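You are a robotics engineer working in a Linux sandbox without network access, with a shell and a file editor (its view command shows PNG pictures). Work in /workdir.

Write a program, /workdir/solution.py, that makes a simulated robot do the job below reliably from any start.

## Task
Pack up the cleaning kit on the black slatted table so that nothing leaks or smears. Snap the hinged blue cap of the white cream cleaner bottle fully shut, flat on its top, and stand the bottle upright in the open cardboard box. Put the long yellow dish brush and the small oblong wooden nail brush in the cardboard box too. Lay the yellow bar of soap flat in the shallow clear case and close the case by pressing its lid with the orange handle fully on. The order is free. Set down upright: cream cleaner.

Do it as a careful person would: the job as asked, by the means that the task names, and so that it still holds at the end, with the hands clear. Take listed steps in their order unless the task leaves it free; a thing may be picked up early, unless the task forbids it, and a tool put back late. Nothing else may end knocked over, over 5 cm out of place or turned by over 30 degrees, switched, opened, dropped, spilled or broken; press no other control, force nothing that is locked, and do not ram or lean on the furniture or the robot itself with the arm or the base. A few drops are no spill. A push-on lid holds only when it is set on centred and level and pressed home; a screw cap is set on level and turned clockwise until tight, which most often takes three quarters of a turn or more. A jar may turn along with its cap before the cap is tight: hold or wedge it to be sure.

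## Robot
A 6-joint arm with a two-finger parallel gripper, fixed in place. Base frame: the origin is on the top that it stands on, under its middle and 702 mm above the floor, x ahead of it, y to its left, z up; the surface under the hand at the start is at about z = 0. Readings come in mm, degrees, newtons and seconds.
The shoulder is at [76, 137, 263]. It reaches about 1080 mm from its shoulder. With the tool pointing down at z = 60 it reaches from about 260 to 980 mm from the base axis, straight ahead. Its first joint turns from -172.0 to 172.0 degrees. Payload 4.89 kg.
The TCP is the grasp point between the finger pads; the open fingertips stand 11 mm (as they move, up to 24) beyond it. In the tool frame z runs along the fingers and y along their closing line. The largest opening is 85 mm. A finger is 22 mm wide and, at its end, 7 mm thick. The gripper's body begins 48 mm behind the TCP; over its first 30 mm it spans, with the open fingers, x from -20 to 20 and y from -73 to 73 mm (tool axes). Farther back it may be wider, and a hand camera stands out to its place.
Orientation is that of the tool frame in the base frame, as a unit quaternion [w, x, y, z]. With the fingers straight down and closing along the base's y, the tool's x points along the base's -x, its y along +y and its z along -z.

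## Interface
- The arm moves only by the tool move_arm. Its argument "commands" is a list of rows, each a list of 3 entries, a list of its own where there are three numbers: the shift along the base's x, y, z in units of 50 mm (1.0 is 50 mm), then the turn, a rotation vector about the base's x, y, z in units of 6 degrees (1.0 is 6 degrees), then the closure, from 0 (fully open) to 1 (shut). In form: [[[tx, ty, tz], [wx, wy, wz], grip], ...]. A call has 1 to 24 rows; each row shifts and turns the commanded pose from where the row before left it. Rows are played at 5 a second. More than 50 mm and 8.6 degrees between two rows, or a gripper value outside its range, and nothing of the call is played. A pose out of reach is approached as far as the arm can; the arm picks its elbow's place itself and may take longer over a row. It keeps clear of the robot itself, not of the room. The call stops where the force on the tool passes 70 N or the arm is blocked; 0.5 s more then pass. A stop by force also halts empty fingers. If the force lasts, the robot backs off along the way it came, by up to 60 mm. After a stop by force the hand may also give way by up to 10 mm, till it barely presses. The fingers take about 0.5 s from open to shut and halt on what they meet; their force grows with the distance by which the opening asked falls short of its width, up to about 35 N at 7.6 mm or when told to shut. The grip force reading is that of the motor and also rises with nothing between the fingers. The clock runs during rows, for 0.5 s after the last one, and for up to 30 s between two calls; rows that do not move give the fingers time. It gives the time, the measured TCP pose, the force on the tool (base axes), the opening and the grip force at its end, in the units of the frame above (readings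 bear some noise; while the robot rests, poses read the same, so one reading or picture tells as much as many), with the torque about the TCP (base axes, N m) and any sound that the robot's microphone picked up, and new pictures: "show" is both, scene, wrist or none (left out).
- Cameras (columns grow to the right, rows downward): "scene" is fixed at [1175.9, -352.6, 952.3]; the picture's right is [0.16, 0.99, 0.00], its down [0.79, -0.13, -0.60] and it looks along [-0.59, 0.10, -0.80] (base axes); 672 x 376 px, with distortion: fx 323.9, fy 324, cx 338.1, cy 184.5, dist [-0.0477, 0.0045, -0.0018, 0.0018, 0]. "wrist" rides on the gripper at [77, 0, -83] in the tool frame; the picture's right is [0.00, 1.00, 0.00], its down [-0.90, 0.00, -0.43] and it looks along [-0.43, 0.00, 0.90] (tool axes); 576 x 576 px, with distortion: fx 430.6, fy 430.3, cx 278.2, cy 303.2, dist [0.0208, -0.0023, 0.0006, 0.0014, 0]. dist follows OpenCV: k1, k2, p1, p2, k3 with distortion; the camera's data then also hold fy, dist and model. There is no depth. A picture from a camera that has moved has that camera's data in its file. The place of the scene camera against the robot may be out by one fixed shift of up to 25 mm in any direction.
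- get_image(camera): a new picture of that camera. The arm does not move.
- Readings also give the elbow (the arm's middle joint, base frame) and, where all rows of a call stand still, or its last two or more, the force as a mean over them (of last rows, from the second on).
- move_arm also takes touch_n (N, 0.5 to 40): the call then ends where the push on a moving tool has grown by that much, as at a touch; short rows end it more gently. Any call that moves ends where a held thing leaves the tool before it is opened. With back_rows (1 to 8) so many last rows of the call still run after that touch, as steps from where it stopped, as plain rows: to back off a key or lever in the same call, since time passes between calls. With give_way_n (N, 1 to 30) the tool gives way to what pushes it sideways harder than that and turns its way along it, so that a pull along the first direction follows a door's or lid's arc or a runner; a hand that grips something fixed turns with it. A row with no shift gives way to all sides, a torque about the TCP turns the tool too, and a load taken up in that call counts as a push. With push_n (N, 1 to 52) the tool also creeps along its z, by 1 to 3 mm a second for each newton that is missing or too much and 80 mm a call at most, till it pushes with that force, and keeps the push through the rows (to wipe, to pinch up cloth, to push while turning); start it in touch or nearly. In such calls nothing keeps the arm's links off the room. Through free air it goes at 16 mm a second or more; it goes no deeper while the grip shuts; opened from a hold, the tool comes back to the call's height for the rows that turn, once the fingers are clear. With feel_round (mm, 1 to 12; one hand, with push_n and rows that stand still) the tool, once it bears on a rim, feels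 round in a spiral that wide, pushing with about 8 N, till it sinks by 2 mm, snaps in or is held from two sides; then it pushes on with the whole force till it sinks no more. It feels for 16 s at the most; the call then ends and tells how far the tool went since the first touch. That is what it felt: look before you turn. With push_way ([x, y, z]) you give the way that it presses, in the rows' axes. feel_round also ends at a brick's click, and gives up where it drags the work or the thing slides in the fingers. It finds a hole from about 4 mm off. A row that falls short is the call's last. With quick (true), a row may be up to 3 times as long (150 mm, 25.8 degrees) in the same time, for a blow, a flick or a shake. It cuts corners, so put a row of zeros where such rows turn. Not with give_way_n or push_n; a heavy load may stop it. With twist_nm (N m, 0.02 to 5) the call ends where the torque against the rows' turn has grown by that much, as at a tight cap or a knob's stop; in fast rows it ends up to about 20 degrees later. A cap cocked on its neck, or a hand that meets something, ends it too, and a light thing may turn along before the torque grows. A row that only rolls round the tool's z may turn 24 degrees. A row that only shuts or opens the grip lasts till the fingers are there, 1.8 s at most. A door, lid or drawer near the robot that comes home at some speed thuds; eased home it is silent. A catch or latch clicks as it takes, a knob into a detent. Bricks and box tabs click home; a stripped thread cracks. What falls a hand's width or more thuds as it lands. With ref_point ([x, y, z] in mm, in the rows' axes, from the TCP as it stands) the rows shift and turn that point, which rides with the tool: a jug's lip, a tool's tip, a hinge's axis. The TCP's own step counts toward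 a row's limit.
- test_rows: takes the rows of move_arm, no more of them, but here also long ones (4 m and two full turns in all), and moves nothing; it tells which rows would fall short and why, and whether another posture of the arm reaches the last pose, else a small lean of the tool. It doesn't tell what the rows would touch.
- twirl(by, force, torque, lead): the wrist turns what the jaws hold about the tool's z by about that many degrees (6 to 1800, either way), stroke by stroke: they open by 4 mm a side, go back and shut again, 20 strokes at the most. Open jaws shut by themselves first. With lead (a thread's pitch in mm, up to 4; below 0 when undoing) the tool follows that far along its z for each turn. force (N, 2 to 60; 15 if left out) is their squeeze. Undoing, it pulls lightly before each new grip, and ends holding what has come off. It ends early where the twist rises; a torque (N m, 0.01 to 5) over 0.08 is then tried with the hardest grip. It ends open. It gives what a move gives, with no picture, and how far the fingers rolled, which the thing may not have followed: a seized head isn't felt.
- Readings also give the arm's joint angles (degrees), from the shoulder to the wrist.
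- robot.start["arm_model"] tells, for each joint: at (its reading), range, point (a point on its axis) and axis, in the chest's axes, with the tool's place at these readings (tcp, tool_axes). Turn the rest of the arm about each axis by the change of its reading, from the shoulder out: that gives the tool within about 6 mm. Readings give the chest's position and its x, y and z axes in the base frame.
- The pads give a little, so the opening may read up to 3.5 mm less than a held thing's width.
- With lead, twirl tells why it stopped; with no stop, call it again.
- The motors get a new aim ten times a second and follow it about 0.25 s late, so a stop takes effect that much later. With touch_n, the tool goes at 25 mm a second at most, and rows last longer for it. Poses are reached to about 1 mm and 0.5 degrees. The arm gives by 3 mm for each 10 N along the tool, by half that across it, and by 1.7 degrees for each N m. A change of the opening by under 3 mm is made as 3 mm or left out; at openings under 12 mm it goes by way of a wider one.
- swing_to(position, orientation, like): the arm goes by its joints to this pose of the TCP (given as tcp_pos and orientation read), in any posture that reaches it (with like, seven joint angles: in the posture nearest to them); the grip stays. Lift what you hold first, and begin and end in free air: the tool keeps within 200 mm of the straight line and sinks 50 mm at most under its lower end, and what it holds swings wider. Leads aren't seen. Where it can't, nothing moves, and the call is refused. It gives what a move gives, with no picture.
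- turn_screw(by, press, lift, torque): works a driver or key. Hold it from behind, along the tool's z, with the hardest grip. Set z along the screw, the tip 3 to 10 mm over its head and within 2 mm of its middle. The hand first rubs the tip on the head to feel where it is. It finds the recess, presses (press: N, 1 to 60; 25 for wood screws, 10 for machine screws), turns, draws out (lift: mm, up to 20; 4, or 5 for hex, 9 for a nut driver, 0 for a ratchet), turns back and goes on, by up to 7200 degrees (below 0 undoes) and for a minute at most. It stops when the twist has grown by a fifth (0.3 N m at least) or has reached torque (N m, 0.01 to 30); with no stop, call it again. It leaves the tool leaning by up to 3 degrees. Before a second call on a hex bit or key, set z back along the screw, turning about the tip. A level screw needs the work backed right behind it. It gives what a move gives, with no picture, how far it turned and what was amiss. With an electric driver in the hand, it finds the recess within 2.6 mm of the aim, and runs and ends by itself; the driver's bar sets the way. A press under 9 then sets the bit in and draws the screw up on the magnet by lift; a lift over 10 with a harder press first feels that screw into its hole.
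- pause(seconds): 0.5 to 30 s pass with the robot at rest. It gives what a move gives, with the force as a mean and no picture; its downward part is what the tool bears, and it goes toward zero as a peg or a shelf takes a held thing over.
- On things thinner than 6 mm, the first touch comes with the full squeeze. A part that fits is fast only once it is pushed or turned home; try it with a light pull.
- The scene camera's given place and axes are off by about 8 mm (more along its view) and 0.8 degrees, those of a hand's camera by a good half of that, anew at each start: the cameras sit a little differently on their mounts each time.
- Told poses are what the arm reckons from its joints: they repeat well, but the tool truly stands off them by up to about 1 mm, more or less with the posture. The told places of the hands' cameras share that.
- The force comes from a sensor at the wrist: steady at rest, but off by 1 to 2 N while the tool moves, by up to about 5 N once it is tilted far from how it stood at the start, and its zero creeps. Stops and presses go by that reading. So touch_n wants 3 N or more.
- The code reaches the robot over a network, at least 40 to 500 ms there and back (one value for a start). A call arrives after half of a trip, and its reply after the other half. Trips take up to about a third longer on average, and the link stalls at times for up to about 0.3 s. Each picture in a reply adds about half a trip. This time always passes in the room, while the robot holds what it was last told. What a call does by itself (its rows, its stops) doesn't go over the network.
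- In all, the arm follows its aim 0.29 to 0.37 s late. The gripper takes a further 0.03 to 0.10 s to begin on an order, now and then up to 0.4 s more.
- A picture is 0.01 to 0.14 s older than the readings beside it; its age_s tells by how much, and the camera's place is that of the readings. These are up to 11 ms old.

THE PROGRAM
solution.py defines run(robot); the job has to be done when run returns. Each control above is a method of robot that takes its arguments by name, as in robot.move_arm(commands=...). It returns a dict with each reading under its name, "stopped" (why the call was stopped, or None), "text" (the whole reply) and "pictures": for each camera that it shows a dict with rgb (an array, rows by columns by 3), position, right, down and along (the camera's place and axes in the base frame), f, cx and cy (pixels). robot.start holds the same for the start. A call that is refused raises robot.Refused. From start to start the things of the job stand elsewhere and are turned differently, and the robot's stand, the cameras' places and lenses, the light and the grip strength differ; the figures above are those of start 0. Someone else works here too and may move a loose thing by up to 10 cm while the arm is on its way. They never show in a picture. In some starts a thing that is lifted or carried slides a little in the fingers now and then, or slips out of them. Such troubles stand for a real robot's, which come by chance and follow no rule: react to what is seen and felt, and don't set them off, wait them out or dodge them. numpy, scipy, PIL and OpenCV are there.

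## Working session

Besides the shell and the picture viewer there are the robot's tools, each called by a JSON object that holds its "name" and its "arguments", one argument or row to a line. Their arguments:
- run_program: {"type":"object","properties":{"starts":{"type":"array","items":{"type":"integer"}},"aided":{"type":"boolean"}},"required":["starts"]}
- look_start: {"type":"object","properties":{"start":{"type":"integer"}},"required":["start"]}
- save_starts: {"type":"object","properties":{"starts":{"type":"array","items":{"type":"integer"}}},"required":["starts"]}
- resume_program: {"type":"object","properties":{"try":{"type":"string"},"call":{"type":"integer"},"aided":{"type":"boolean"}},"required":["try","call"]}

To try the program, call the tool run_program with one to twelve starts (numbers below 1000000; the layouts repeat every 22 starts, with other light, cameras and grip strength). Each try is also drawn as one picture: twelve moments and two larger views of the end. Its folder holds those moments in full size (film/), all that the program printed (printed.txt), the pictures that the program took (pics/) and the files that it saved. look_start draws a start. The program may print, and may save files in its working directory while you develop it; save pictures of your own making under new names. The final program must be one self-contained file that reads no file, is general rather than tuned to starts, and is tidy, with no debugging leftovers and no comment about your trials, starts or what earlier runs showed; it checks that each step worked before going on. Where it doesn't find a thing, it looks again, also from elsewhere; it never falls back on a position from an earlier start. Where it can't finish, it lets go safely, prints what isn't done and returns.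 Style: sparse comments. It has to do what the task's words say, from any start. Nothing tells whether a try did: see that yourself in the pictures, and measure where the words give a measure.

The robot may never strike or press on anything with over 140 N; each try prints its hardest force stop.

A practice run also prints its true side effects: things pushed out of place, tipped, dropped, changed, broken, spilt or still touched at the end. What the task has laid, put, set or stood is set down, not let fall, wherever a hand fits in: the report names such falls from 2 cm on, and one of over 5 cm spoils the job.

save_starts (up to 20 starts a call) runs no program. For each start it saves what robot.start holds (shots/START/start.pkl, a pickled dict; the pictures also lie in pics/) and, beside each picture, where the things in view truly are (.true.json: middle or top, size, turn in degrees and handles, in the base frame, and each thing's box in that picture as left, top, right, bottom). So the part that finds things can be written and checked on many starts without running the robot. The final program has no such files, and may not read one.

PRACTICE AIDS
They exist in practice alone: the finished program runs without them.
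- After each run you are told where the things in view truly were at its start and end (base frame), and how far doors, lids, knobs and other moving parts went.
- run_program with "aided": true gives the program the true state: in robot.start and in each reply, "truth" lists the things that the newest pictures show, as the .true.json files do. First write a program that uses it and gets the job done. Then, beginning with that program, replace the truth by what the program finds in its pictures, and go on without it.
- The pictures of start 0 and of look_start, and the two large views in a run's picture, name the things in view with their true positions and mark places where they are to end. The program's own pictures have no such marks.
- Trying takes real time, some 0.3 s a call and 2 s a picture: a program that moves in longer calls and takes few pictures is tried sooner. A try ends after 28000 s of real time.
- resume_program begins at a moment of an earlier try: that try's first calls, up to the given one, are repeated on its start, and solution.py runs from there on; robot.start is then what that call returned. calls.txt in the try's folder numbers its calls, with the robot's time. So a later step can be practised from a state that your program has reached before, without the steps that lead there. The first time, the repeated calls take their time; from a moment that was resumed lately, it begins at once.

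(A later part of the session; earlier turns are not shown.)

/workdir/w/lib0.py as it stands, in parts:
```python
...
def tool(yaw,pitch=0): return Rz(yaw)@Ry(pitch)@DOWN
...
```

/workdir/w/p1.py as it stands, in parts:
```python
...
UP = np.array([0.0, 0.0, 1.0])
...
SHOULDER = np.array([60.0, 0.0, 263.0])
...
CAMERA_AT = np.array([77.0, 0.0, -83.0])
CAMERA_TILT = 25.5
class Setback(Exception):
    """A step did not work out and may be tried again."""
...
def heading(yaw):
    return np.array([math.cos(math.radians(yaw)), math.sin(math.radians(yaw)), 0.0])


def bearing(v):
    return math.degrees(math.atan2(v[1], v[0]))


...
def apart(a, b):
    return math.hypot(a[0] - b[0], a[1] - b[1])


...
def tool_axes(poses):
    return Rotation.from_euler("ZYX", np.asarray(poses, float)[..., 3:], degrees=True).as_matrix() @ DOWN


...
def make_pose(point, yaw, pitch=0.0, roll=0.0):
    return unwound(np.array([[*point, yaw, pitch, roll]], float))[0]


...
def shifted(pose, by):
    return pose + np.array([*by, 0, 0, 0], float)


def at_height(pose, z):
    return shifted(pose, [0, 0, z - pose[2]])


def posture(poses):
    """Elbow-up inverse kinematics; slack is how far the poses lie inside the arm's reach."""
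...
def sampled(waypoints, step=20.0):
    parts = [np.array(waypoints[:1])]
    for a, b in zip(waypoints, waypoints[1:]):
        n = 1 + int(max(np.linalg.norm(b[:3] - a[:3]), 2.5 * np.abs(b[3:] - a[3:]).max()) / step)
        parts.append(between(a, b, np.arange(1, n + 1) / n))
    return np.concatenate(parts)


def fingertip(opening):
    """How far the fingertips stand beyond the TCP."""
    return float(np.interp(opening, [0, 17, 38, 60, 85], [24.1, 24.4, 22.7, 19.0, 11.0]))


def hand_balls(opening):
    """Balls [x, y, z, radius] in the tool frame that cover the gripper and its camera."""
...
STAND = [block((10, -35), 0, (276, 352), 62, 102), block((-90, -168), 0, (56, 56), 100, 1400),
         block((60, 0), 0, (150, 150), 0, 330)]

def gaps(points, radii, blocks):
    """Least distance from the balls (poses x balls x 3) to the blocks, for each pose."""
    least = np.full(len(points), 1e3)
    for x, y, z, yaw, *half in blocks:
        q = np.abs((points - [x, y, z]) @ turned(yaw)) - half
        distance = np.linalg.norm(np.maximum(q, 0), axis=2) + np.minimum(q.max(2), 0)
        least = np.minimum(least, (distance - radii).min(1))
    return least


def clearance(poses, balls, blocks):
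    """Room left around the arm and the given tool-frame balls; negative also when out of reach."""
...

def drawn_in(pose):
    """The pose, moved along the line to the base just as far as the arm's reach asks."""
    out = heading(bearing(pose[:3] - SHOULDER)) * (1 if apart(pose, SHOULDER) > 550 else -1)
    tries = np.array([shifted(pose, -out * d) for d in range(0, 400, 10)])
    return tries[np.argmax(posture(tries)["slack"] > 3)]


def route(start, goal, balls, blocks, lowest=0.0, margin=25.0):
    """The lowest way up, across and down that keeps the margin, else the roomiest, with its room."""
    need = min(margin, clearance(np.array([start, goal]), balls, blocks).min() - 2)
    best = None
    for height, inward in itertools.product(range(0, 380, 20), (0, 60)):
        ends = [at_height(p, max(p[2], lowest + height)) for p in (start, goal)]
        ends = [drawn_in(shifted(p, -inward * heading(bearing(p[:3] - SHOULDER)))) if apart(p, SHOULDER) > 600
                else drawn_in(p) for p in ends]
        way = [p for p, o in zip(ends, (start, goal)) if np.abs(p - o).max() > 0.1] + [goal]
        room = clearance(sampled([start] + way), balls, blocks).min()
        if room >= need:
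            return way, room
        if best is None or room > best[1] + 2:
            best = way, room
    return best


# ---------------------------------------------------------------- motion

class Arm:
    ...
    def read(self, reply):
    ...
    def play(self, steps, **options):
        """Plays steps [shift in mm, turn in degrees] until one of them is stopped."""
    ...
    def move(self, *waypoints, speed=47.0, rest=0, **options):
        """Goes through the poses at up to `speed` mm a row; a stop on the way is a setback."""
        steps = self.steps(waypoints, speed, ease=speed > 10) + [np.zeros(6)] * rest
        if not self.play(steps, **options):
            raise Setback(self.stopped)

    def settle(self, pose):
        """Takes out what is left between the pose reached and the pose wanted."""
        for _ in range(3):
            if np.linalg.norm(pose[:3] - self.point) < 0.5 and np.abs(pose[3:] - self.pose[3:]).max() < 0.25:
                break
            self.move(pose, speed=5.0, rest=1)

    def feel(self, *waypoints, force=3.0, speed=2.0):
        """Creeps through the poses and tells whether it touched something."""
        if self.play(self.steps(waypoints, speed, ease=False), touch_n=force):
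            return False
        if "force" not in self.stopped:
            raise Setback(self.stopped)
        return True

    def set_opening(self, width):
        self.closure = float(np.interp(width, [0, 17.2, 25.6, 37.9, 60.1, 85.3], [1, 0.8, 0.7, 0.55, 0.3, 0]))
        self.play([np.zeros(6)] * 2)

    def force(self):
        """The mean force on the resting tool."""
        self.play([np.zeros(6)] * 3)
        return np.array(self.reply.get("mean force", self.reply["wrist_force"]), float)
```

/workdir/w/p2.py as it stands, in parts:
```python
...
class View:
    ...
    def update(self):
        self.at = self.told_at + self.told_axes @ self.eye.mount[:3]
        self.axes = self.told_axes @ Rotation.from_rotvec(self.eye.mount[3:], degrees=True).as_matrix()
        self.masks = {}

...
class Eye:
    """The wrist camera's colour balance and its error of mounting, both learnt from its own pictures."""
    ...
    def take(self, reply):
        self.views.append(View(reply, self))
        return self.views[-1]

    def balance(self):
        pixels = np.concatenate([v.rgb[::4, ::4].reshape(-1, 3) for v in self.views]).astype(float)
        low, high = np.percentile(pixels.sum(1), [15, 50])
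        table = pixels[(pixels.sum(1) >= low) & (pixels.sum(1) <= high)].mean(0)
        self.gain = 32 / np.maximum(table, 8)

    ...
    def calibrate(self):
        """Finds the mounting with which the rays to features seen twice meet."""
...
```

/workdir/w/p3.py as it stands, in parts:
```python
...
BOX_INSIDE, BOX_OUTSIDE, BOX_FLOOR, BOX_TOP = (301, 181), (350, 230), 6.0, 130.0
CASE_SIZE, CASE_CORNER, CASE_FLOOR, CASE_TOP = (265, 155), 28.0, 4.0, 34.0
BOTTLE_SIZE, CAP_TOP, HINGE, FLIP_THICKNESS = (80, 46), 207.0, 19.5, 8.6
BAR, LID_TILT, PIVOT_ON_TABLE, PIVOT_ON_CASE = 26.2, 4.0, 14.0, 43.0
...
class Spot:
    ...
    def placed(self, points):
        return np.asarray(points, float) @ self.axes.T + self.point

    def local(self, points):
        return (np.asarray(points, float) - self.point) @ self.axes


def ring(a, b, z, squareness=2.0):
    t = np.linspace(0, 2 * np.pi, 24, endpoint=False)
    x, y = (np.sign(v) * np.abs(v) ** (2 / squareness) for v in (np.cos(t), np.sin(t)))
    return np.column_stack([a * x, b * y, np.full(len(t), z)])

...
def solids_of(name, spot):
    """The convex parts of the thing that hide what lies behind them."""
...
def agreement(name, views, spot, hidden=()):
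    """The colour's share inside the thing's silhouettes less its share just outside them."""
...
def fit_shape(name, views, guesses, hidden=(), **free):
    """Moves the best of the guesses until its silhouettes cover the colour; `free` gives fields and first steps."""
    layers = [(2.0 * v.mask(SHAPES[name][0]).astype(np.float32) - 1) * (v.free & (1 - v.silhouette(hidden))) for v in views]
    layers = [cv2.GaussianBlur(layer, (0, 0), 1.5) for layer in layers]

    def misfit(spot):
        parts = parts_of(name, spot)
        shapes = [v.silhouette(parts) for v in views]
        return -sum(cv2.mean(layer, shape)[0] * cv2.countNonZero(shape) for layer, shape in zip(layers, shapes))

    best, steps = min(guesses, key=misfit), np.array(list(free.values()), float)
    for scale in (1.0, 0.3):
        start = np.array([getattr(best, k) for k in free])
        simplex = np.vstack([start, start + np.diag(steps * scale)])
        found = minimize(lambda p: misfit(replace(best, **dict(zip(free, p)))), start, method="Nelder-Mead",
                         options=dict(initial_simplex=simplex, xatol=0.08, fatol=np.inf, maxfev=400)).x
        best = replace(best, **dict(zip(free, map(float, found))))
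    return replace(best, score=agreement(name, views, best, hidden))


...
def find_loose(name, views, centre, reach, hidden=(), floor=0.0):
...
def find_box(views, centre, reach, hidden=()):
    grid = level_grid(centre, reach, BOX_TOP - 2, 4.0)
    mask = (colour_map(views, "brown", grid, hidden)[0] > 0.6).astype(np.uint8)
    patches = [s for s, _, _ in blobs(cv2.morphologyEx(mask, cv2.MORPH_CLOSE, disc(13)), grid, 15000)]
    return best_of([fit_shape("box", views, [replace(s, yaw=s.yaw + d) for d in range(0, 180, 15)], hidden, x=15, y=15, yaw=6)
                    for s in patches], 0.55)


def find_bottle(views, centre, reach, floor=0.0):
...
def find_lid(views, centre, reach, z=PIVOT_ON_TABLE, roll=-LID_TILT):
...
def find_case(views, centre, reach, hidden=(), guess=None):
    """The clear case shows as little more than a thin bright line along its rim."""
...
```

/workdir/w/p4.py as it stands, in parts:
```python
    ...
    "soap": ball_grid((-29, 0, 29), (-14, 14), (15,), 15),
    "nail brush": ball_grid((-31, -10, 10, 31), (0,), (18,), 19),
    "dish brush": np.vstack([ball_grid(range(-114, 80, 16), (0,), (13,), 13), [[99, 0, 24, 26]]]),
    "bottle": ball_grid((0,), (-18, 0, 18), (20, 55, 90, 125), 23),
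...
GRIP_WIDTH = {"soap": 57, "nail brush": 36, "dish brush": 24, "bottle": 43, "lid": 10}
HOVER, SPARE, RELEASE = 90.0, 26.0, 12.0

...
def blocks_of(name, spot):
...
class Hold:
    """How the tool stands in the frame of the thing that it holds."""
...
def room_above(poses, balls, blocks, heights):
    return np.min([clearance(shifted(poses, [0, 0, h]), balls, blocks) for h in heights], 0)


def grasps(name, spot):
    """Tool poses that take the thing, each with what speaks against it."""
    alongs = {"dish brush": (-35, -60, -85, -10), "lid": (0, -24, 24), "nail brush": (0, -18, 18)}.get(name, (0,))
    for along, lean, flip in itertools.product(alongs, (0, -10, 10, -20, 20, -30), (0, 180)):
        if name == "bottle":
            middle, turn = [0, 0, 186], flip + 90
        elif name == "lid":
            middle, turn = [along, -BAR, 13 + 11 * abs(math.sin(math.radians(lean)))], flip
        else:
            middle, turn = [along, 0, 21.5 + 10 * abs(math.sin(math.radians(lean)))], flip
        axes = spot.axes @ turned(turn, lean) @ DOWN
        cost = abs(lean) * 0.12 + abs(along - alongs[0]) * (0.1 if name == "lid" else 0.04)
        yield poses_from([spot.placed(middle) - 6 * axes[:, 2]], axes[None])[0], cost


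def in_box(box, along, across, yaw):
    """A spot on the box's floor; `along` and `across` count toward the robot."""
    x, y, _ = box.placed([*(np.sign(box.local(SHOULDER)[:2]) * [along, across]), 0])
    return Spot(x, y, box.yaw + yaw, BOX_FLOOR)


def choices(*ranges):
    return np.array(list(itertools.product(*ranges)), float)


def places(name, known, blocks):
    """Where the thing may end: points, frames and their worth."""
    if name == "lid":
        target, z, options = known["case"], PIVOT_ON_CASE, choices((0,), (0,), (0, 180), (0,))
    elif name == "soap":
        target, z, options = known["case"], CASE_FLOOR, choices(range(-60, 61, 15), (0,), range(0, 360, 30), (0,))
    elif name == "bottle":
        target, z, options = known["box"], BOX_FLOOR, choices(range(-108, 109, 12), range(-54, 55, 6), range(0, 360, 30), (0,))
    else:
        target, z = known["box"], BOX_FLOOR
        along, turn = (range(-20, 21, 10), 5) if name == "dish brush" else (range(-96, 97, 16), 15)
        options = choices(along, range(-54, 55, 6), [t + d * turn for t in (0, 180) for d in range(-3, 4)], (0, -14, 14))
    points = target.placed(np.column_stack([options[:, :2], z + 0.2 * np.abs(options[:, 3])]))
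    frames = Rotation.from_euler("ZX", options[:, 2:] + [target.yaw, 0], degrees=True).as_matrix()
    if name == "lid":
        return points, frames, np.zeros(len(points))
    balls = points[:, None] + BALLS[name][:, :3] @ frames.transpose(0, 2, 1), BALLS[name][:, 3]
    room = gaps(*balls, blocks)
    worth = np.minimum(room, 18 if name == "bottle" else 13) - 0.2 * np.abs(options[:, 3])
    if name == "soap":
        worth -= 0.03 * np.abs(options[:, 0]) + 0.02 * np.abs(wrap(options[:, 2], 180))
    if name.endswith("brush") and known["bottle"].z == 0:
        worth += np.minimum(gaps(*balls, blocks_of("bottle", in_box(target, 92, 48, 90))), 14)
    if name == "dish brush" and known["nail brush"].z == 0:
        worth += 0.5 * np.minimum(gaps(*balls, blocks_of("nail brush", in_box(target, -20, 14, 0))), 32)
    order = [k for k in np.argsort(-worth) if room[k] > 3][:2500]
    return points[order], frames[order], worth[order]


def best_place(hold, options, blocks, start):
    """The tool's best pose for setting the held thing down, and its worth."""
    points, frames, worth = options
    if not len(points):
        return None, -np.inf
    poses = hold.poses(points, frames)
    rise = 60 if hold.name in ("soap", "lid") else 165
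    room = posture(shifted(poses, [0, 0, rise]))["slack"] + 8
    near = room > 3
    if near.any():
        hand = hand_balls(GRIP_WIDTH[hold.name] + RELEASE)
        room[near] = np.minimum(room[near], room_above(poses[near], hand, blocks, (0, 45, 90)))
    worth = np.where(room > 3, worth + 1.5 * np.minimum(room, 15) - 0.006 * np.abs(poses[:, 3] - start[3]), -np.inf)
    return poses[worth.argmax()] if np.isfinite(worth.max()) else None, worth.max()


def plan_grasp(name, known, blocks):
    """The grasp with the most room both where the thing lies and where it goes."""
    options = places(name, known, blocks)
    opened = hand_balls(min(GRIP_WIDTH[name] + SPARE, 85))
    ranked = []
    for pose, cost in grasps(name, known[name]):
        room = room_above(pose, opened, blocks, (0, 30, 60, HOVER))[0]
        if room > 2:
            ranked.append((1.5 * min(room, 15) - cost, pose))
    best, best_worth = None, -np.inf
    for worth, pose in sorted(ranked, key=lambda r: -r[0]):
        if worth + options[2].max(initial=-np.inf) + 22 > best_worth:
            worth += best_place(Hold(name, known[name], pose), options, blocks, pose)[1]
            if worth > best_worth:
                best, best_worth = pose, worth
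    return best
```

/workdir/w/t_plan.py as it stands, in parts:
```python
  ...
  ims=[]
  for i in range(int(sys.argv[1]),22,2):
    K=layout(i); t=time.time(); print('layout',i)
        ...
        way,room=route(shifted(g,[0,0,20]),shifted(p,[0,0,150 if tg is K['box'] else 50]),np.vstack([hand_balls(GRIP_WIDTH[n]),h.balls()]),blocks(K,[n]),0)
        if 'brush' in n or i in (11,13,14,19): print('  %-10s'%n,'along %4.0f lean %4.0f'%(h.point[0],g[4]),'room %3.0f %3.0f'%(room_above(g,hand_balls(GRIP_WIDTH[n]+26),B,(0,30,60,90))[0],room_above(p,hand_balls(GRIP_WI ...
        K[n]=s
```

```bash
cd /workdir/w && python - <<'EOF'
s=open('p1.py').read()
old=s[s.index('def gaps('):s.index('def drawn_in(')]
new='''def gaps(points, radii, blocks, far=100.0):
    """Least distance, up to `far`, from the balls (poses x balls x 3) to each block, for each pose."""
    least = np.full((len(points), len(blocks) + 1), far)
    points = points.astype(np.float32)
    low, high = points.min(0) - radii[:, None] - far, points.max(0) + radii[:, None] + far
    for k, (x, y, z, yaw, *half) in enumerate(blocks):
        c, s, _ = heading(yaw)
        extent = np.array([abs(c) * half[0] + abs(s) * half[1], abs(s) * half[0] + abs(c) * half[1], half[2]])
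        near = ((low < [x, y, z] + extent) & (high > [x, y, z] - extent)).all(1)
        if near.any():
            dx, dy, dz = (points[:, near, i] - np.float32(v) for i, v in enumerate((x, y, z)))
            a, b, h = abs(c * dx + s * dy) - half[0], abs(c * dy - s * dx) - half[1], abs(dz) - half[2]
            distance = np.sqrt(np.maximum(a, 0) ** 2 + np.maximum(b, 0) ** 2 + np.maximum(h, 0) ** 2)
            distance += np.minimum(np.maximum(np.maximum(a, b), h), 0)
            least[:, k] = np.minimum((distance - radii[near]).min(1), far)
    return least


def clearances(poses, balls, blocks, far=100.0):
    """For each pose, the room between each block and the arm with its tool-frame balls; last, the reach to spare."""
    poses = np.atleast_2d(poses)
    arm = posture(poses)
    links = [arm[a] + (arm[b] - arm[a]) * t
             for a, b, n in (("wrist", "knuckle", 3), ("knuckle", "fore", 4), ("fore", "elbow", 9))
             for t in np.arange(1, n + 1) / n]
    points = np.concatenate([poses[:, None, :3] + balls[:, :3] @ arm["axes"].transpose(0, 2, 1), np.stack(links, 1)], 1)
    room = gaps(points, np.concatenate([balls[:, 3], np.full(len(links), 43.0)]), blocks, far)
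    room[:, -1] = np.where(arm["slack"] < 0, arm["slack"] - 50, far)
    return room


'''
s=s.replace(old,new)
old=s[s.index('def route('):s.index('# ---------------------------------------------------------------- motion')]
new='''def route(start, goal, balls, blocks, lowest):
    """The lowest way up, across and down that keeps clear, most so of tall things, and its least room."""
    margins = [80 if 150 < b[2] + b[6] < 300 else 25 for b in blocks] + [0]
    need = np.minimum(margins, clearances(np.array([start, goal]), balls, blocks).min(0) - 2)
    best = None
    for height, inward in itertools.product(range(0, 400, 20), (0, 60)):
        ends = [at_height(p, max(p[2], lowest + height)) for p in (start, goal)]
        ends = [drawn_in(shifted(p, -inward * (apart(p, SHOULDER) > 600) * heading(bearing(p[:3] - SHOULDER)))) for p in ends]
        way = [p for p, o in zip(ends, (start, goal)) if np.abs(p - o).max() > 0.1] + [goal]
        room = clearances(sampled([start] + way), balls, blocks).min(0)
        lack = np.maximum(need - room, 0).sum() + 5 * np.maximum(np.minimum(need, 12) - room, 0).sum()
        if best is None or lack < best[0] - 3:
            best = lack, way, (room - np.minimum(need, 0)).min()
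        if lack < 1:
            break
    return best[1:]


'''
s=s.replace(old,new)
old=s[s.index('    def force(self):'):]
new='''    def force(self):
        """The mean force on the resting tool."""
        self.play([np.zeros(6)] * 3)
        return np.array(self.reply.get("mean force") or self.reply["wrist_force"], float)

    def press(self, most):
        """Pushes down from a light touch until something snaps home; tells if it was heard and how far it sank."""
        start, zero, depth, self.sounds = self.pose, self.force()[2], 0.0, ""
        for _ in range(20):
            done = "snap" in self.sounds or "click" in self.sounds
            if not self.play([np.array([0, 0, -2.0, 0, 0, 0]), np.zeros(6)]):
                break
            depth += 2
            if done or self.reply["wrist_force"][2] - zero > most:
                break
        self.play([np.array([0, 0, min(depth, 30) / 4, 0, 0, 0])] * 4 + [np.zeros(6)])
        self.feel(shifted(start, [0, 0, -9]), speed=1.0)
        return "snap" in self.sounds or "click" in self.sounds, start[2] - self.point[2]
'''
s=s.replace(old,new)
open('p1.py','w').write(s)

s=open('p4.py').read()
s=s.replace("return np.min([clearance(shifted(poses, [0, 0, h]), balls, blocks) for h in heights], 0)","return np.min([clearances(shifted(poses, [0, 0, h]), balls, blocks, 20.0) for h in heights], (0, 2))")
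s=s.replace("    room = gaps(*balls, blocks)\n","    room = gaps(*balls, blocks, 20.0).min(1)\n")
s=s.replace("np.minimum(gaps(*balls, blocks_of(\"bottle\", in_box(target, 92, 48, 90))), 14)","gaps(*balls, blocks_of(\"bottle\", in_box(target, 92, 48, 90)), 14.0).min(1)")
s=s.replace("0.5 * np.minimum(gaps(*balls, blocks_of(\"nail brush\", in_box(target, -20, 14, 0))), 32)","0.5 * gaps(*balls, blocks_of(\"nail brush\", in_box(target, -20, 14, 0)), 32.0).min(1)")
s=s.replace('HOVER, SPARE, RELEASE = 90.0, 26.0, 12.0','OPENING = {"soap": 85, "nail brush": 62, "dish brush": 50, "bottle": 75, "lid": 26}\nTARGET = {"soap": "case", "nail brush": "box", "dish brush": "box", "bottle": "box", "lid": "case"}\nRISE = {"case": 60.0, "box": 160.0}\nHOVER, RELEASE = 95.0, 12.0')
s=s.replace("hand_balls(min(GRIP_WIDTH[name] + SPARE, 85))","hand_balls(OPENING[name])")
s=s.replace('''    rise = 60 if hold.name in ("soap", "lid") else 165
    room = posture(shifted(poses, [0, 0, rise]))["slack"] + 8
    near = room > 3''','''    room = posture(shifted(poses, [0, 0, RISE[TARGET[hold.name]]]))["slack"] + 3
    near = room > 3''')
s=s.replace("-BAR, 13 + 11","-BAR, 14 + 11")
open('p4.py','w').write(s)

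s=open('p3.py').read()
s=s.replace('''    def local(self, points):
        return (np.asarray(points, float) - self.point) @ self.axes
''','''    def local(self, points):
        return (np.asarray(points, float) - self.point) @ self.axes

    def nudged(self, x=0.0, y=0.0, **more):
        """The spot, shifted along its own axes, with its other fields changed by so much."""
        x, y, _ = self.point + x * heading(self.yaw) + y * heading(self.yaw + 90)
        return replace(self, x=x, y=y, **{k: getattr(self, k) + v for k, v in more.items()})
''')
old=s[s.index('    best, steps = min(guesses'):s.index('    return replace(best, score=agreement(')]
new='''    best, steps = min(guesses, key=misfit), np.vstack([np.zeros(len(free)), np.diag(list(free.values()))])
    for scale in (1.0, -0.3):
        found = minimize(lambda p: misfit(best.nudged(**dict(zip(free, p)))), steps[0], method="Nelder-Mead",
                         options=dict(initial_simplex=steps * scale, xatol=0.08, fatol=np.inf, maxfev=400)).x
        best = best.nudged(**dict(zip(free, found)))
'''
s=s.replace(old,new)
open('p3.py','w').write(s)
EOF
cat > p5.py <<'EOF'

# ---------------------------------------------------------------- the job

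# bearing and distance of the place looked at, the camera's distance from it, the tool's yaw and pitch
SURVEY = [(-62, 440, 590, -150, 22), (-47, 790, 600, -90, 18), (-25, 920, 620, -30, 5), (-3, 880, 640, 0, 5),
          (0, 520, 600, 60, 22), (-18, 500, 520, 110, 15), (-16, 470, 470, 40, 25), (-16, 470, 470, -50, 0),
          (-25, 520, 470, -140, 25)]
WIDER_SURVEY = [(-85, 450, 560, -120, 15), (-65, 720, 560, -65, 15), (-40, 1020, 640, -40, -5), (-15, 1080, 640, -15, -10),
                (15, 850, 600, 15, 10), (30, 480, 560, 30, 22), (-5, 330, 560, 80, 25), (-33, 650, 620, 20, 22)]
TABLE_MIDDLE, TABLE_REACH = (600.0, -220.0), 640.0
THINGS = ("box", "bottle", "lid", "soap", "dish brush", "nail brush", "case")
# height of what is looked at, and the camera's distance from it
CLOSE_LOOK = {"box": (100, 400), "bottle": (207, 240), "lid": (14, 330), "case": (34, 330),
              "soap": (15, 390), "dish brush": (20, 390), "nail brush": (25, 390)}


def view_pose(point, distance, yaw, pitch):
    axes, tilt = tool_axes([0, 0, 0, yaw, pitch, 0]), math.radians(CAMERA_TILT)
    return make_pose(point - axes @ (CAMERA_AT + distance * np.array([-math.sin(tilt), 0, math.cos(tilt)])), yaw, pitch)


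class Job:
    def __init__(self, robot):
        self.arm, self.eye = Arm(robot), Eye()
        self.known = {}
        self.hold = None
        self.origin = None
        self.cap_shut = False

    # ---- getting about and looking

    def blocks(self, *without):
        without += (self.hold.name,) if self.hold else ()
        return STAND + [b for name, spot in self.known.items() if name not in without for b in blocks_of(name, spot)]

    def hidden(self, *without):
        return [part for name, spot in self.known.items() if name not in without for part in solids_of(name, spot)]

    def balls(self):
        hand = hand_balls(self.arm.opening)
        return np.vstack([hand, self.hold.balls()]) if self.hold else hand

    def picture(self):
        if self.hold:
            self.known[self.hold.name] = self.hold.spot(self.arm.pose)
        return self.eye.take(self.arm.reply)

    def glance(self):
        self.arm.play([np.zeros(6)], show="wrist")
        return self.picture()

    def go(self, pose, lowest=None):
        """Travels to the pose and takes a picture there."""
        if lowest is None:
            lowest = 70 + self.hold.point[2] + 14 * (self.hold.name == "lid") if self.hold else 200
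        way, room = route(self.arm.pose, pose, self.balls(), self.blocks(), lowest)
        if room < 0:
            raise Setback("there is no free way")
        self.arm.move(*way, speed=32.0 if self.hold else 47.0, rest=1, show="wrist")
        return self.picture()

    def look(self, point, distance, yaw=None, pitch=25.0, lowest=None):
        """A picture of the point, from as near the wanted side and slope as the arm can get."""
        yaw = self.arm.pose[3] if yaw is None else yaw
        back = -heading(bearing(np.subtract(point, SHOULDER)))
        options = choices((0, 40, 80, 160), (0, 50, 120), range(-180, 180, 30), sorted({pitch, 25, 15, 5, -5, -15, -25}))
        poses = np.array([view_pose(point + back * b, distance + d, yaw + t, p) for b, d, t, p in options])
        room = clearances(poses, self.balls(), self.blocks()).min(1)
        cost = 0.5 * options[:, 0] + 0.15 * options[:, 1] + np.abs(options[:, 3] - pitch) + 0.5 * np.maximum(60 - room, 0)
        cost += 0.07 * np.abs(options[:, 2]) + 0.03 * np.abs(poses[:, 3] - self.arm.pose[3])
        cost[(room < 15) | (posture(poses)["slack"] < 6)] = np.inf
        if not np.isfinite(cost.min()):
            raise Setback("that place cannot be looked at")
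        return self.go(poses[cost.argmin()], lowest)

    def search(self, name, views, centre, reach):
        hidden = self.hidden(name)
        floor = self.known[name].z if name in self.known else 0.0
        if name == "box":
            return find_box(views, centre, reach, hidden)
        if name == "bottle":
            return find_bottle(views, centre, reach, floor)
        if name == "lid":
            return find_lid(views, centre, reach)
        if name == "case":
            return find_case(views, centre, reach, hidden)
        return find_loose(name, views, centre, reach, hidden if name == "nail brush" else self.hidden(name, "box"))

    def survey(self, stations):
        if not self.hold:
            self.arm.set_opening(85)
        views = [self.look(radius * heading(angle), distance, yaw, pitch, lowest=330)
                 for angle, radius, distance, yaw, pitch in stations]
        return views

    def take_stock(self):
        views = self.survey(SURVEY)
        self.eye.balance()
        self.eye.calibrate()
        for more in ((), WIDER_SURVEY):
            if len(self.known) < len(THINGS):
                views += self.survey(more)
                for name in THINGS:
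                    spot = self.known.get(name) or self.search(name, views, TABLE_MIDDLE, TABLE_REACH)
                    if spot:
                        self.known[name] = spot

    def find(self, name):
        """Where the thing is now, from a close look; if it is gone, from wider and wider ones."""
        if not self.hold:
            self.arm.set_opening(85)
        height, distance = CLOSE_LOOK[name]
        misses = 0 if name in self.known else 2
        for _ in range(8):
            if misses < 2:
                point = self.known[name].point * [1, 1, 0] + height * UP
                view = self.look(point, distance + 190 * misses, self.arm.pose[3] + 80 * misses)
                spot = self.search(name, [view], point, 290 + 120 * misses)
            elif misses < 4:
                spot = self.search(name, self.survey((SURVEY, WIDER_SURVEY)[misses - 2]), TABLE_MIDDLE, TABLE_REACH)
            else:
                break
            if spot:
                self.known[name] = spot
                if misses == 0 and apart(spot.point, point) < 30:
                    return spot
            misses = 0 if spot else misses + 1
        raise Setback(f"the {name} was not found")

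    def confirm(self, name, view, within=7.0):
        """Checks that the thing is still where it was."""
        spot = self.known[name]
        now = fit_shape(name, [view], [spot], self.hidden(name, "box", "lid"), x=3, y=3, yaw=3)
        if now.score < 0.4 or apart(now.point, spot.point) > within or abs(now.yaw - spot.yaw) > 12 and name != "bottle":
            raise Setback(f"the {name} is not where it was")
        return now

    # ---- taking and putting

    def pick(self, name):
        arm = self.arm
        if TARGET[name] not in self.known:
            self.find(TARGET[name])
        spot = self.find(name)
        pose = plan_grasp(name, self.known, self.blocks(name, *("case", "soap") * (name == "lid")))
        if pose is None:
            raise Setback(f"there is no room to move the {name}")
        arm.set_opening(OPENING[name])
        self.confirm(name, self.go(shifted(pose, HOVER * UP)))
        if arm.feel(shifted(pose, 14 * UP), force=4.0, speed=5.0):
            raise Setback(f"the fingers met something above the {name}")
        arm.settle(shifted(pose, 14 * UP))
        self.confirm(name, self.glance(), 9.0)
        touched = arm.feel(shifted(pose, -5 * UP * (name == "lid")))
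        if touched and arm.point[2] > pose[2] + 4:
            raise Setback(f"the fingers landed on the {name}")
        if touched:
            arm.move(shifted(arm.pose, 1.3 * UP), rest=1)
        arm.set_opening(0)
        if not 0.55 * GRIP_WIDTH[name] < arm.opening < GRIP_WIDTH[name] + 6:
            raise Setback(f"the grip on the {name} is {arm.opening:.0f} mm wide")
        spot = spot.nudged(y=0)
        self.hold, self.origin = Hold(name, spot, arm.pose), arm.pose
        self.glance()
        arm.move(shifted(arm.pose, 60 * UP), speed=14.0)

    def target_moved(self, view):
        name = self.hold.name
        if TARGET[name] == "box":
            box = self.known["box"]
            now = fit_shape("box", [view], [box], self.hidden("box"), x=6, y=6)
            return now.score < 0.5 or apart(now.point, box.point) > 9
        return False

    def bring(self):
        """Carries what is held to above its place and returns the tool's pose there."""
        name = self.hold.name
        for _ in range(3):
            blocks = self.blocks(*("case", "soap") * (name == "lid"))
            pose, _ = best_place(self.hold, places(name, self.known, blocks), blocks, self.arm.pose)
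            if pose is None:
                raise Setback(f"there is no room for the {name}")
            if not self.target_moved(self.go(shifted(pose, RISE[TARGET[name]] * UP))):
                return pose
            self.find(TARGET[name])
        raise Setback(f"the {TARGET[name]} does not stay in its place")

    def lower(self, pose, force=4.0):
        """Lowers what is held until it bears; returns how far above the pose that was."""
        if not self.arm.feel(shifted(pose, 16 * UP), force=force + 1, speed=5.0):
            if not self.arm.feel(shifted(pose, -14 * UP), force=force):
                raise Setback("nothing bears the " + self.hold.name)
        return self.arm.point[2] - pose[2]

    def let_go(self, rise):
        name = self.hold.name
        self.known[name] = replace(self.hold.spot(self.arm.pose), pitch=0.0, roll=0.0)
        self.hold = None
        self.arm.set_opening(self.arm.opening + RELEASE + 2)
        self.arm.move(shifted(self.arm.pose, 30 * UP), speed=8.0)
        self.arm.move(drawn_in(shifted(self.arm.pose, (rise - 30) * UP)), speed=25.0, rest=1, show="wrist")
        return self.picture()

    def pack(self, name):
        self.find(TARGET[name])
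        self.pick(name)
        pose = self.bring()
        high = self.lower(pose)
        if high > (45 if name.endswith("brush") else 16):
            self.arm.move(shifted(pose, RISE[TARGET[name]] * UP), speed=14.0)
            raise Setback(f"the {name} came to bear {high:.0f} mm too high")
        self.let_go(RISE[TARGET[name]] if name != "bottle" else HOVER)
        self.known[name].z = BOX_FLOOR if TARGET[name] == "box" else CASE_FLOOR

    # ---- the cap

    def shut_cap(self):
        arm = self.arm
        spot = self.find("bottle")
        hinge, ahead = spot.placed([-HINGE, 0, CAP_TOP]), heading(spot.yaw)

        def behind(swing):
            c, s, _ = heading(swing)
            return hinge + ahead * (34 * c - FLIP_THICKNESS * s - 7) + UP * (34 * s + FLIP_THICKNESS * c + 24)

        above = hinge + 24 * ahead + 42 * UP
        if spot.swing > 0:
            first = min(max(spot.swing, 50), 110)
            points = [behind(first) - ahead * (15 + max(spot.swing - 110, 0) * 0.7)]
            points += [behind(swing) for swing in np.linspace(first, 12, 9)] + [above]
        else:
            above = spot.placed([0, 0, CAP_TOP + 42])
            points = [above + 10 * UP, above]
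        ways = [np.array([make_pose(points[0] + 60 * UP, spot.yaw + turn, lean)] * (len(points) + 1))
                for lean in (0, -10, 10, -20, 20) for turn in (-90, 90)]
        for way in ways:
            way[1:, :3] = points
        ways = [w for w in ways if clearances(w, hand_balls(0), self.blocks("bottle")).min() > 5 and posture(w)["slack"].min() > 5]
        if not ways:
            raise Setback("the cap is out of reach")
        way = min(ways, key=lambda w: 30 * abs(w[0, 4]) + abs(w[0, 3] - arm.pose[3]))
        arm.set_opening(0)
        self.confirm("bottle", self.go(way[0]), 4.0)
        if arm.feel(way[1], speed=4.0):
            raise Setback("the fingers met something beside the cap")
        self.confirm("bottle", self.glance(), 4.0)
        arm.move(*way[2:], speed=5.0, rest=1)
        spot.swing = 0.0
        if not arm.feel(shifted(way[-1], -16 * UP), speed=1.0):
            raise Setback("the cap was not under the fingers")
        heard, sank = arm.press(55.0)
        height = arm.point[2] - spot.z - fingertip(0) - CAP_TOP
        arm.move(shifted(arm.pose, 60 * UP), speed=14.0)
        if not (heard or sank > 1.5 or height < FLIP_THICKNESS) or self.find("bottle").swing > 0:
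            raise Setback("the cap did not snap shut")
        self.cap_shut = True

    # ---- the lid

    def close_case(self):
        arm = self.arm
        self.eye.calibrate()
        self.find("case")
        self.pick("lid")
        pose = self.bring()
        arm.move(shifted(pose, 20 * UP), speed=10.0, rest=1)
        arm.settle(shifted(pose, 20 * UP))
        self.glance()
        if not arm.feel(shifted(pose, -10 * UP), speed=1.0):
            raise Setback("nothing bears the lid")
        heard, sank = arm.press(55.0)
        self.let_go(HOVER)
        if not heard:
            raise Setback("the lid did not snap on")

    def recover(self):
        if self.hold and self.arm.opening > 4:
            self.go(shifted(self.origin, HOVER * UP))
            self.lower(self.origin)
            self.let_go(HOVER)
        self.hold = None
        self.arm.set_opening(min(self.arm.opening + RELEASE, 85))
        self.arm.move(drawn_in(at_height(self.arm.pose, max(self.arm.pose[2], 300))), speed=25.0)


def run(robot):
    job = Job(robot)
    job.take_stock()
    steps = [("dish brush", lambda: job.pack("dish brush")), ("nail brush", lambda: job.pack("nail brush")),
             ("cap", job.shut_cap), ("bottle", lambda: job.pack("bottle")), ("soap", lambda: job.pack("soap")),
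             ("lid", job.close_case)]
    for name, step in steps:
        for _ in range(3):
            try:
                step()
                break
            except Setback as setback:
                print(f"{name}: {setback}")
                job.recover()
    job.recover()
EOF
cat > dev.py <<'EOF'


# ================= development hooks
import pickle, time as _time
np.set_printoptions(precision=1, suppress=True, linewidth=200)
_T, _LOG, _OUT = {}, [], open('dev.txt', 'w')
_N = {'soap': 'bar of soap', 'bottle': 'cream cleaner', 'box': 'dispatch carton', 'case': 'clear case', 'lid': 'clear case lid'}
def _p(*a): print(*a, file=_OUT, flush=True)
def _s(s): return 'None' if s is None else '(%.1f %.1f %.1f y%.1f p%.1f r%.1f sw%.0f s%.2f)' % (s.x, s.y, s.z, s.yaw, s.pitch, s.roll, s.swing, s.score)
def _t(n):
    t = _T.get(_N.get(n, n))
    if not t: return ''
    return 'T%s y%s t%s' % (t['centre'], t.get('yaw'), t.get('tilt')) + (' piv%s h%s' % (_T['case handle']['pivot'], _T['case handle']['now']) if n == 'lid' and 'case handle' in _T else '')
_calls = [0]
_read = Arm.read
def _r(self, reply):
    _read(self, reply); _calls[0] += 1
    for t in reply.get('truth') or []:
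        if 'centre' in t:
            o = _T.get(t['name'])
            if o and t['name'] in list(_N.values()) + ['nail brush', 'dish brush'] and np.linalg.norm(np.subtract(o['centre'], t['centre'])) > 3 and not (_J and _J[0].hold and _N.get(_J[0].hold.name, _J[0].hold.name) == t['name']):
                _p('      moved', t['name'], o['centre'], '->', t['centre'], o.get('yaw'), t.get('yaw'), 'tcp', self.point)
            _T[t['name']] = t
    heard = [l for l in reply['text'].split('\n') if l.startswith('heard')]
    if heard or (reply['stopped'] and 'changed' not in reply['stopped']): _p('      #%d' % (_calls[0] - 1), heard, reply['stopped'], self.point, 'open', self.opening)
Arm.read = _r
_J = []
def _wrap(cls, name, fmt):
    f = getattr(cls, name)
    def g(self, *a, **k):
        if cls is Job and not _J: _J.append(self)
        try: r = f(self, *a, **k)
        except Setback as e:
            _p('  !! #%d' % (_calls[0] - 1), name, [x for x in a if isinstance(x, str)], e); raise
        m = fmt(self, r, *a)
        if m: _p('#%d t%.0f' % (_calls[0] - 1, (self.arm if cls is Job else self).reply['time_s']), name, m)
        return r
    setattr(cls, name, g)
_wrap(Job, 'take_stock', lambda s, r: str(s.eye.mount) + ' ' + ' '.join(n + _s(v) for n, v in s.known.items()))
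_wrap(Job, 'search', lambda s, r, n, v, *a: len(v) < 3 and '%s %s %s' % (n, _s(r), _t(n)))
_wrap(Job, 'confirm', lambda s, r, n, *a: '%s d=%s dyaw %.1f s%.2f' % (n, s.known[n].local(r.point)[:2], r.yaw - s.known[n].yaw, r.score))
_wrap(Job, 'pick', lambda s, r, n: '%s open %.1f pose %s hold %s' % (n, s.arm.opening, s.origin, s.hold.point))
_wrap(Job, 'bring', lambda s, r: '%s' % r)
_wrap(Job, 'target_moved', lambda s, r, v: '%s held %s %s' % (r, _s(s.known[s.hold.name]), _t(s.hold.name)))
_wrap(Job, 'lower', lambda s, r, *a: '%.1f' % r)
_wrap(Job, 'let_go', lambda s, r, *a: ' '.join('%s %s %s' % (n, _s(s.known[n]), _t(n)) for n in s.known if apart(s.known[n].point, s.arm.point) < 100 and n not in ('box', 'case')))
_wrap(Arm, 'press', lambda s, r, *a: '%s z %.1f' % (r, s.point[2]))
_pic = Job.picture
def _picture(self):
    v = _pic(self); r = dict(self.arm.reply); c = dict(r['pictures']['wrist']); c['rgb'] = cv2.imencode('.png', c['rgb'])[1]
    r['pictures'] = {'wrist': c}; r.pop('wrist', None)
    r.update(call=_calls[0] - 1, T=dict(_T), known={n: dict(vars(s)) for n, s in self.known.items()}, held=self.hold and self.hold.name, mount=self.eye.mount.copy(), gain=self.eye.gain.copy())
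    _LOG.append(r); return v
Job.picture = _picture
_run = run
def run(robot):
    t = _time.process_time()
    try: _run(robot)
    finally:
        pickle.dump(_LOG, open('log.pkl', 'wb')); _p('cpu %.0f pictures %d' % (_time.process_time() - t, len(_LOG)))
EOF
cat > mk.sh <<'EOF'
#!/bin/bash
cd /workdir/w; cat p1.py p2.py p3.py p4.py p5.py $1 > ../solution.py; python -m pyflakes ../solution.py 2>/dev/null | head; python -c "import ast;ast.parse(open('/workdir/solution.py').read())"; wc -l ../solution.py
EOF
chmod +x mk.sh; ./mk.sh dev.py
sed -i 's/clearance(p,h.balls(),B)\[0\]/clearances(p,h.balls(),B).min()/; s/way,room=route(shifted(g,\[0,0,20\]),shifted(p,\[0,0,150 if tg is K\[.box.\] else 50\])/way,room=route(shifted(g,[0,0,60]),shifted(p,[0,0,RISE[TARGET[n]]])/; s/range(int(sys.argv\[1\]),22,2)/map(int,sys.argv[1:])/' t_plan.py; time python t_plan.py 13 19
```

```text
1239 ../solution.py
layout 13
  dish brush along  -35 lean    0 room  20  14 thing  14 at [-10.  36.] 5 14 turn 133 route  45 z 280
  nail brush along    2 lean  -20 room  20  15 thing  12 at [ 32. -24.] 135 -14 turn -12 route  23 z 198
  bottle     along   -0 lean  -10 room  20  20 thing  22 at [-84. -36.] -60 0 turn -75 route  27 z 358
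  soap       along    0 lean    0 room  20  16 thing  18 at [0. 0.] 30 0 turn -27 route  28 z  91
  lid        along    0 lean    0 room  20  20 thing  42 at [0. 0.] 0 0 turn 8 route  26 z 123
layout 19
  dish brush along  -35 lean    0 room  20  14 thing  14 at [-10.  36.] 5 14 turn 196 route  23 z 195
  nail brush along   -2 lean  -20 room  20  16 thing  14 at [ 16. -36.] -45 0 turn -60 route  28 z 197
  bottle     along    0 lean    0 room  20  20 thing  19 at [-84. -48.] -90 0 turn -22 route  23 z 358
  soap       along    0 lean    0 room  20  16 thing  18 at [0. 0.] -30 0 turn -18 route  29 z  92
  lid        along    1 lean  -10 room  20  20 thing  20 at [0. 0.] 0 0 turn -16 route  20 z 125
real	0m3.892s
user	0m3.841s
sys	0m0.180s
```

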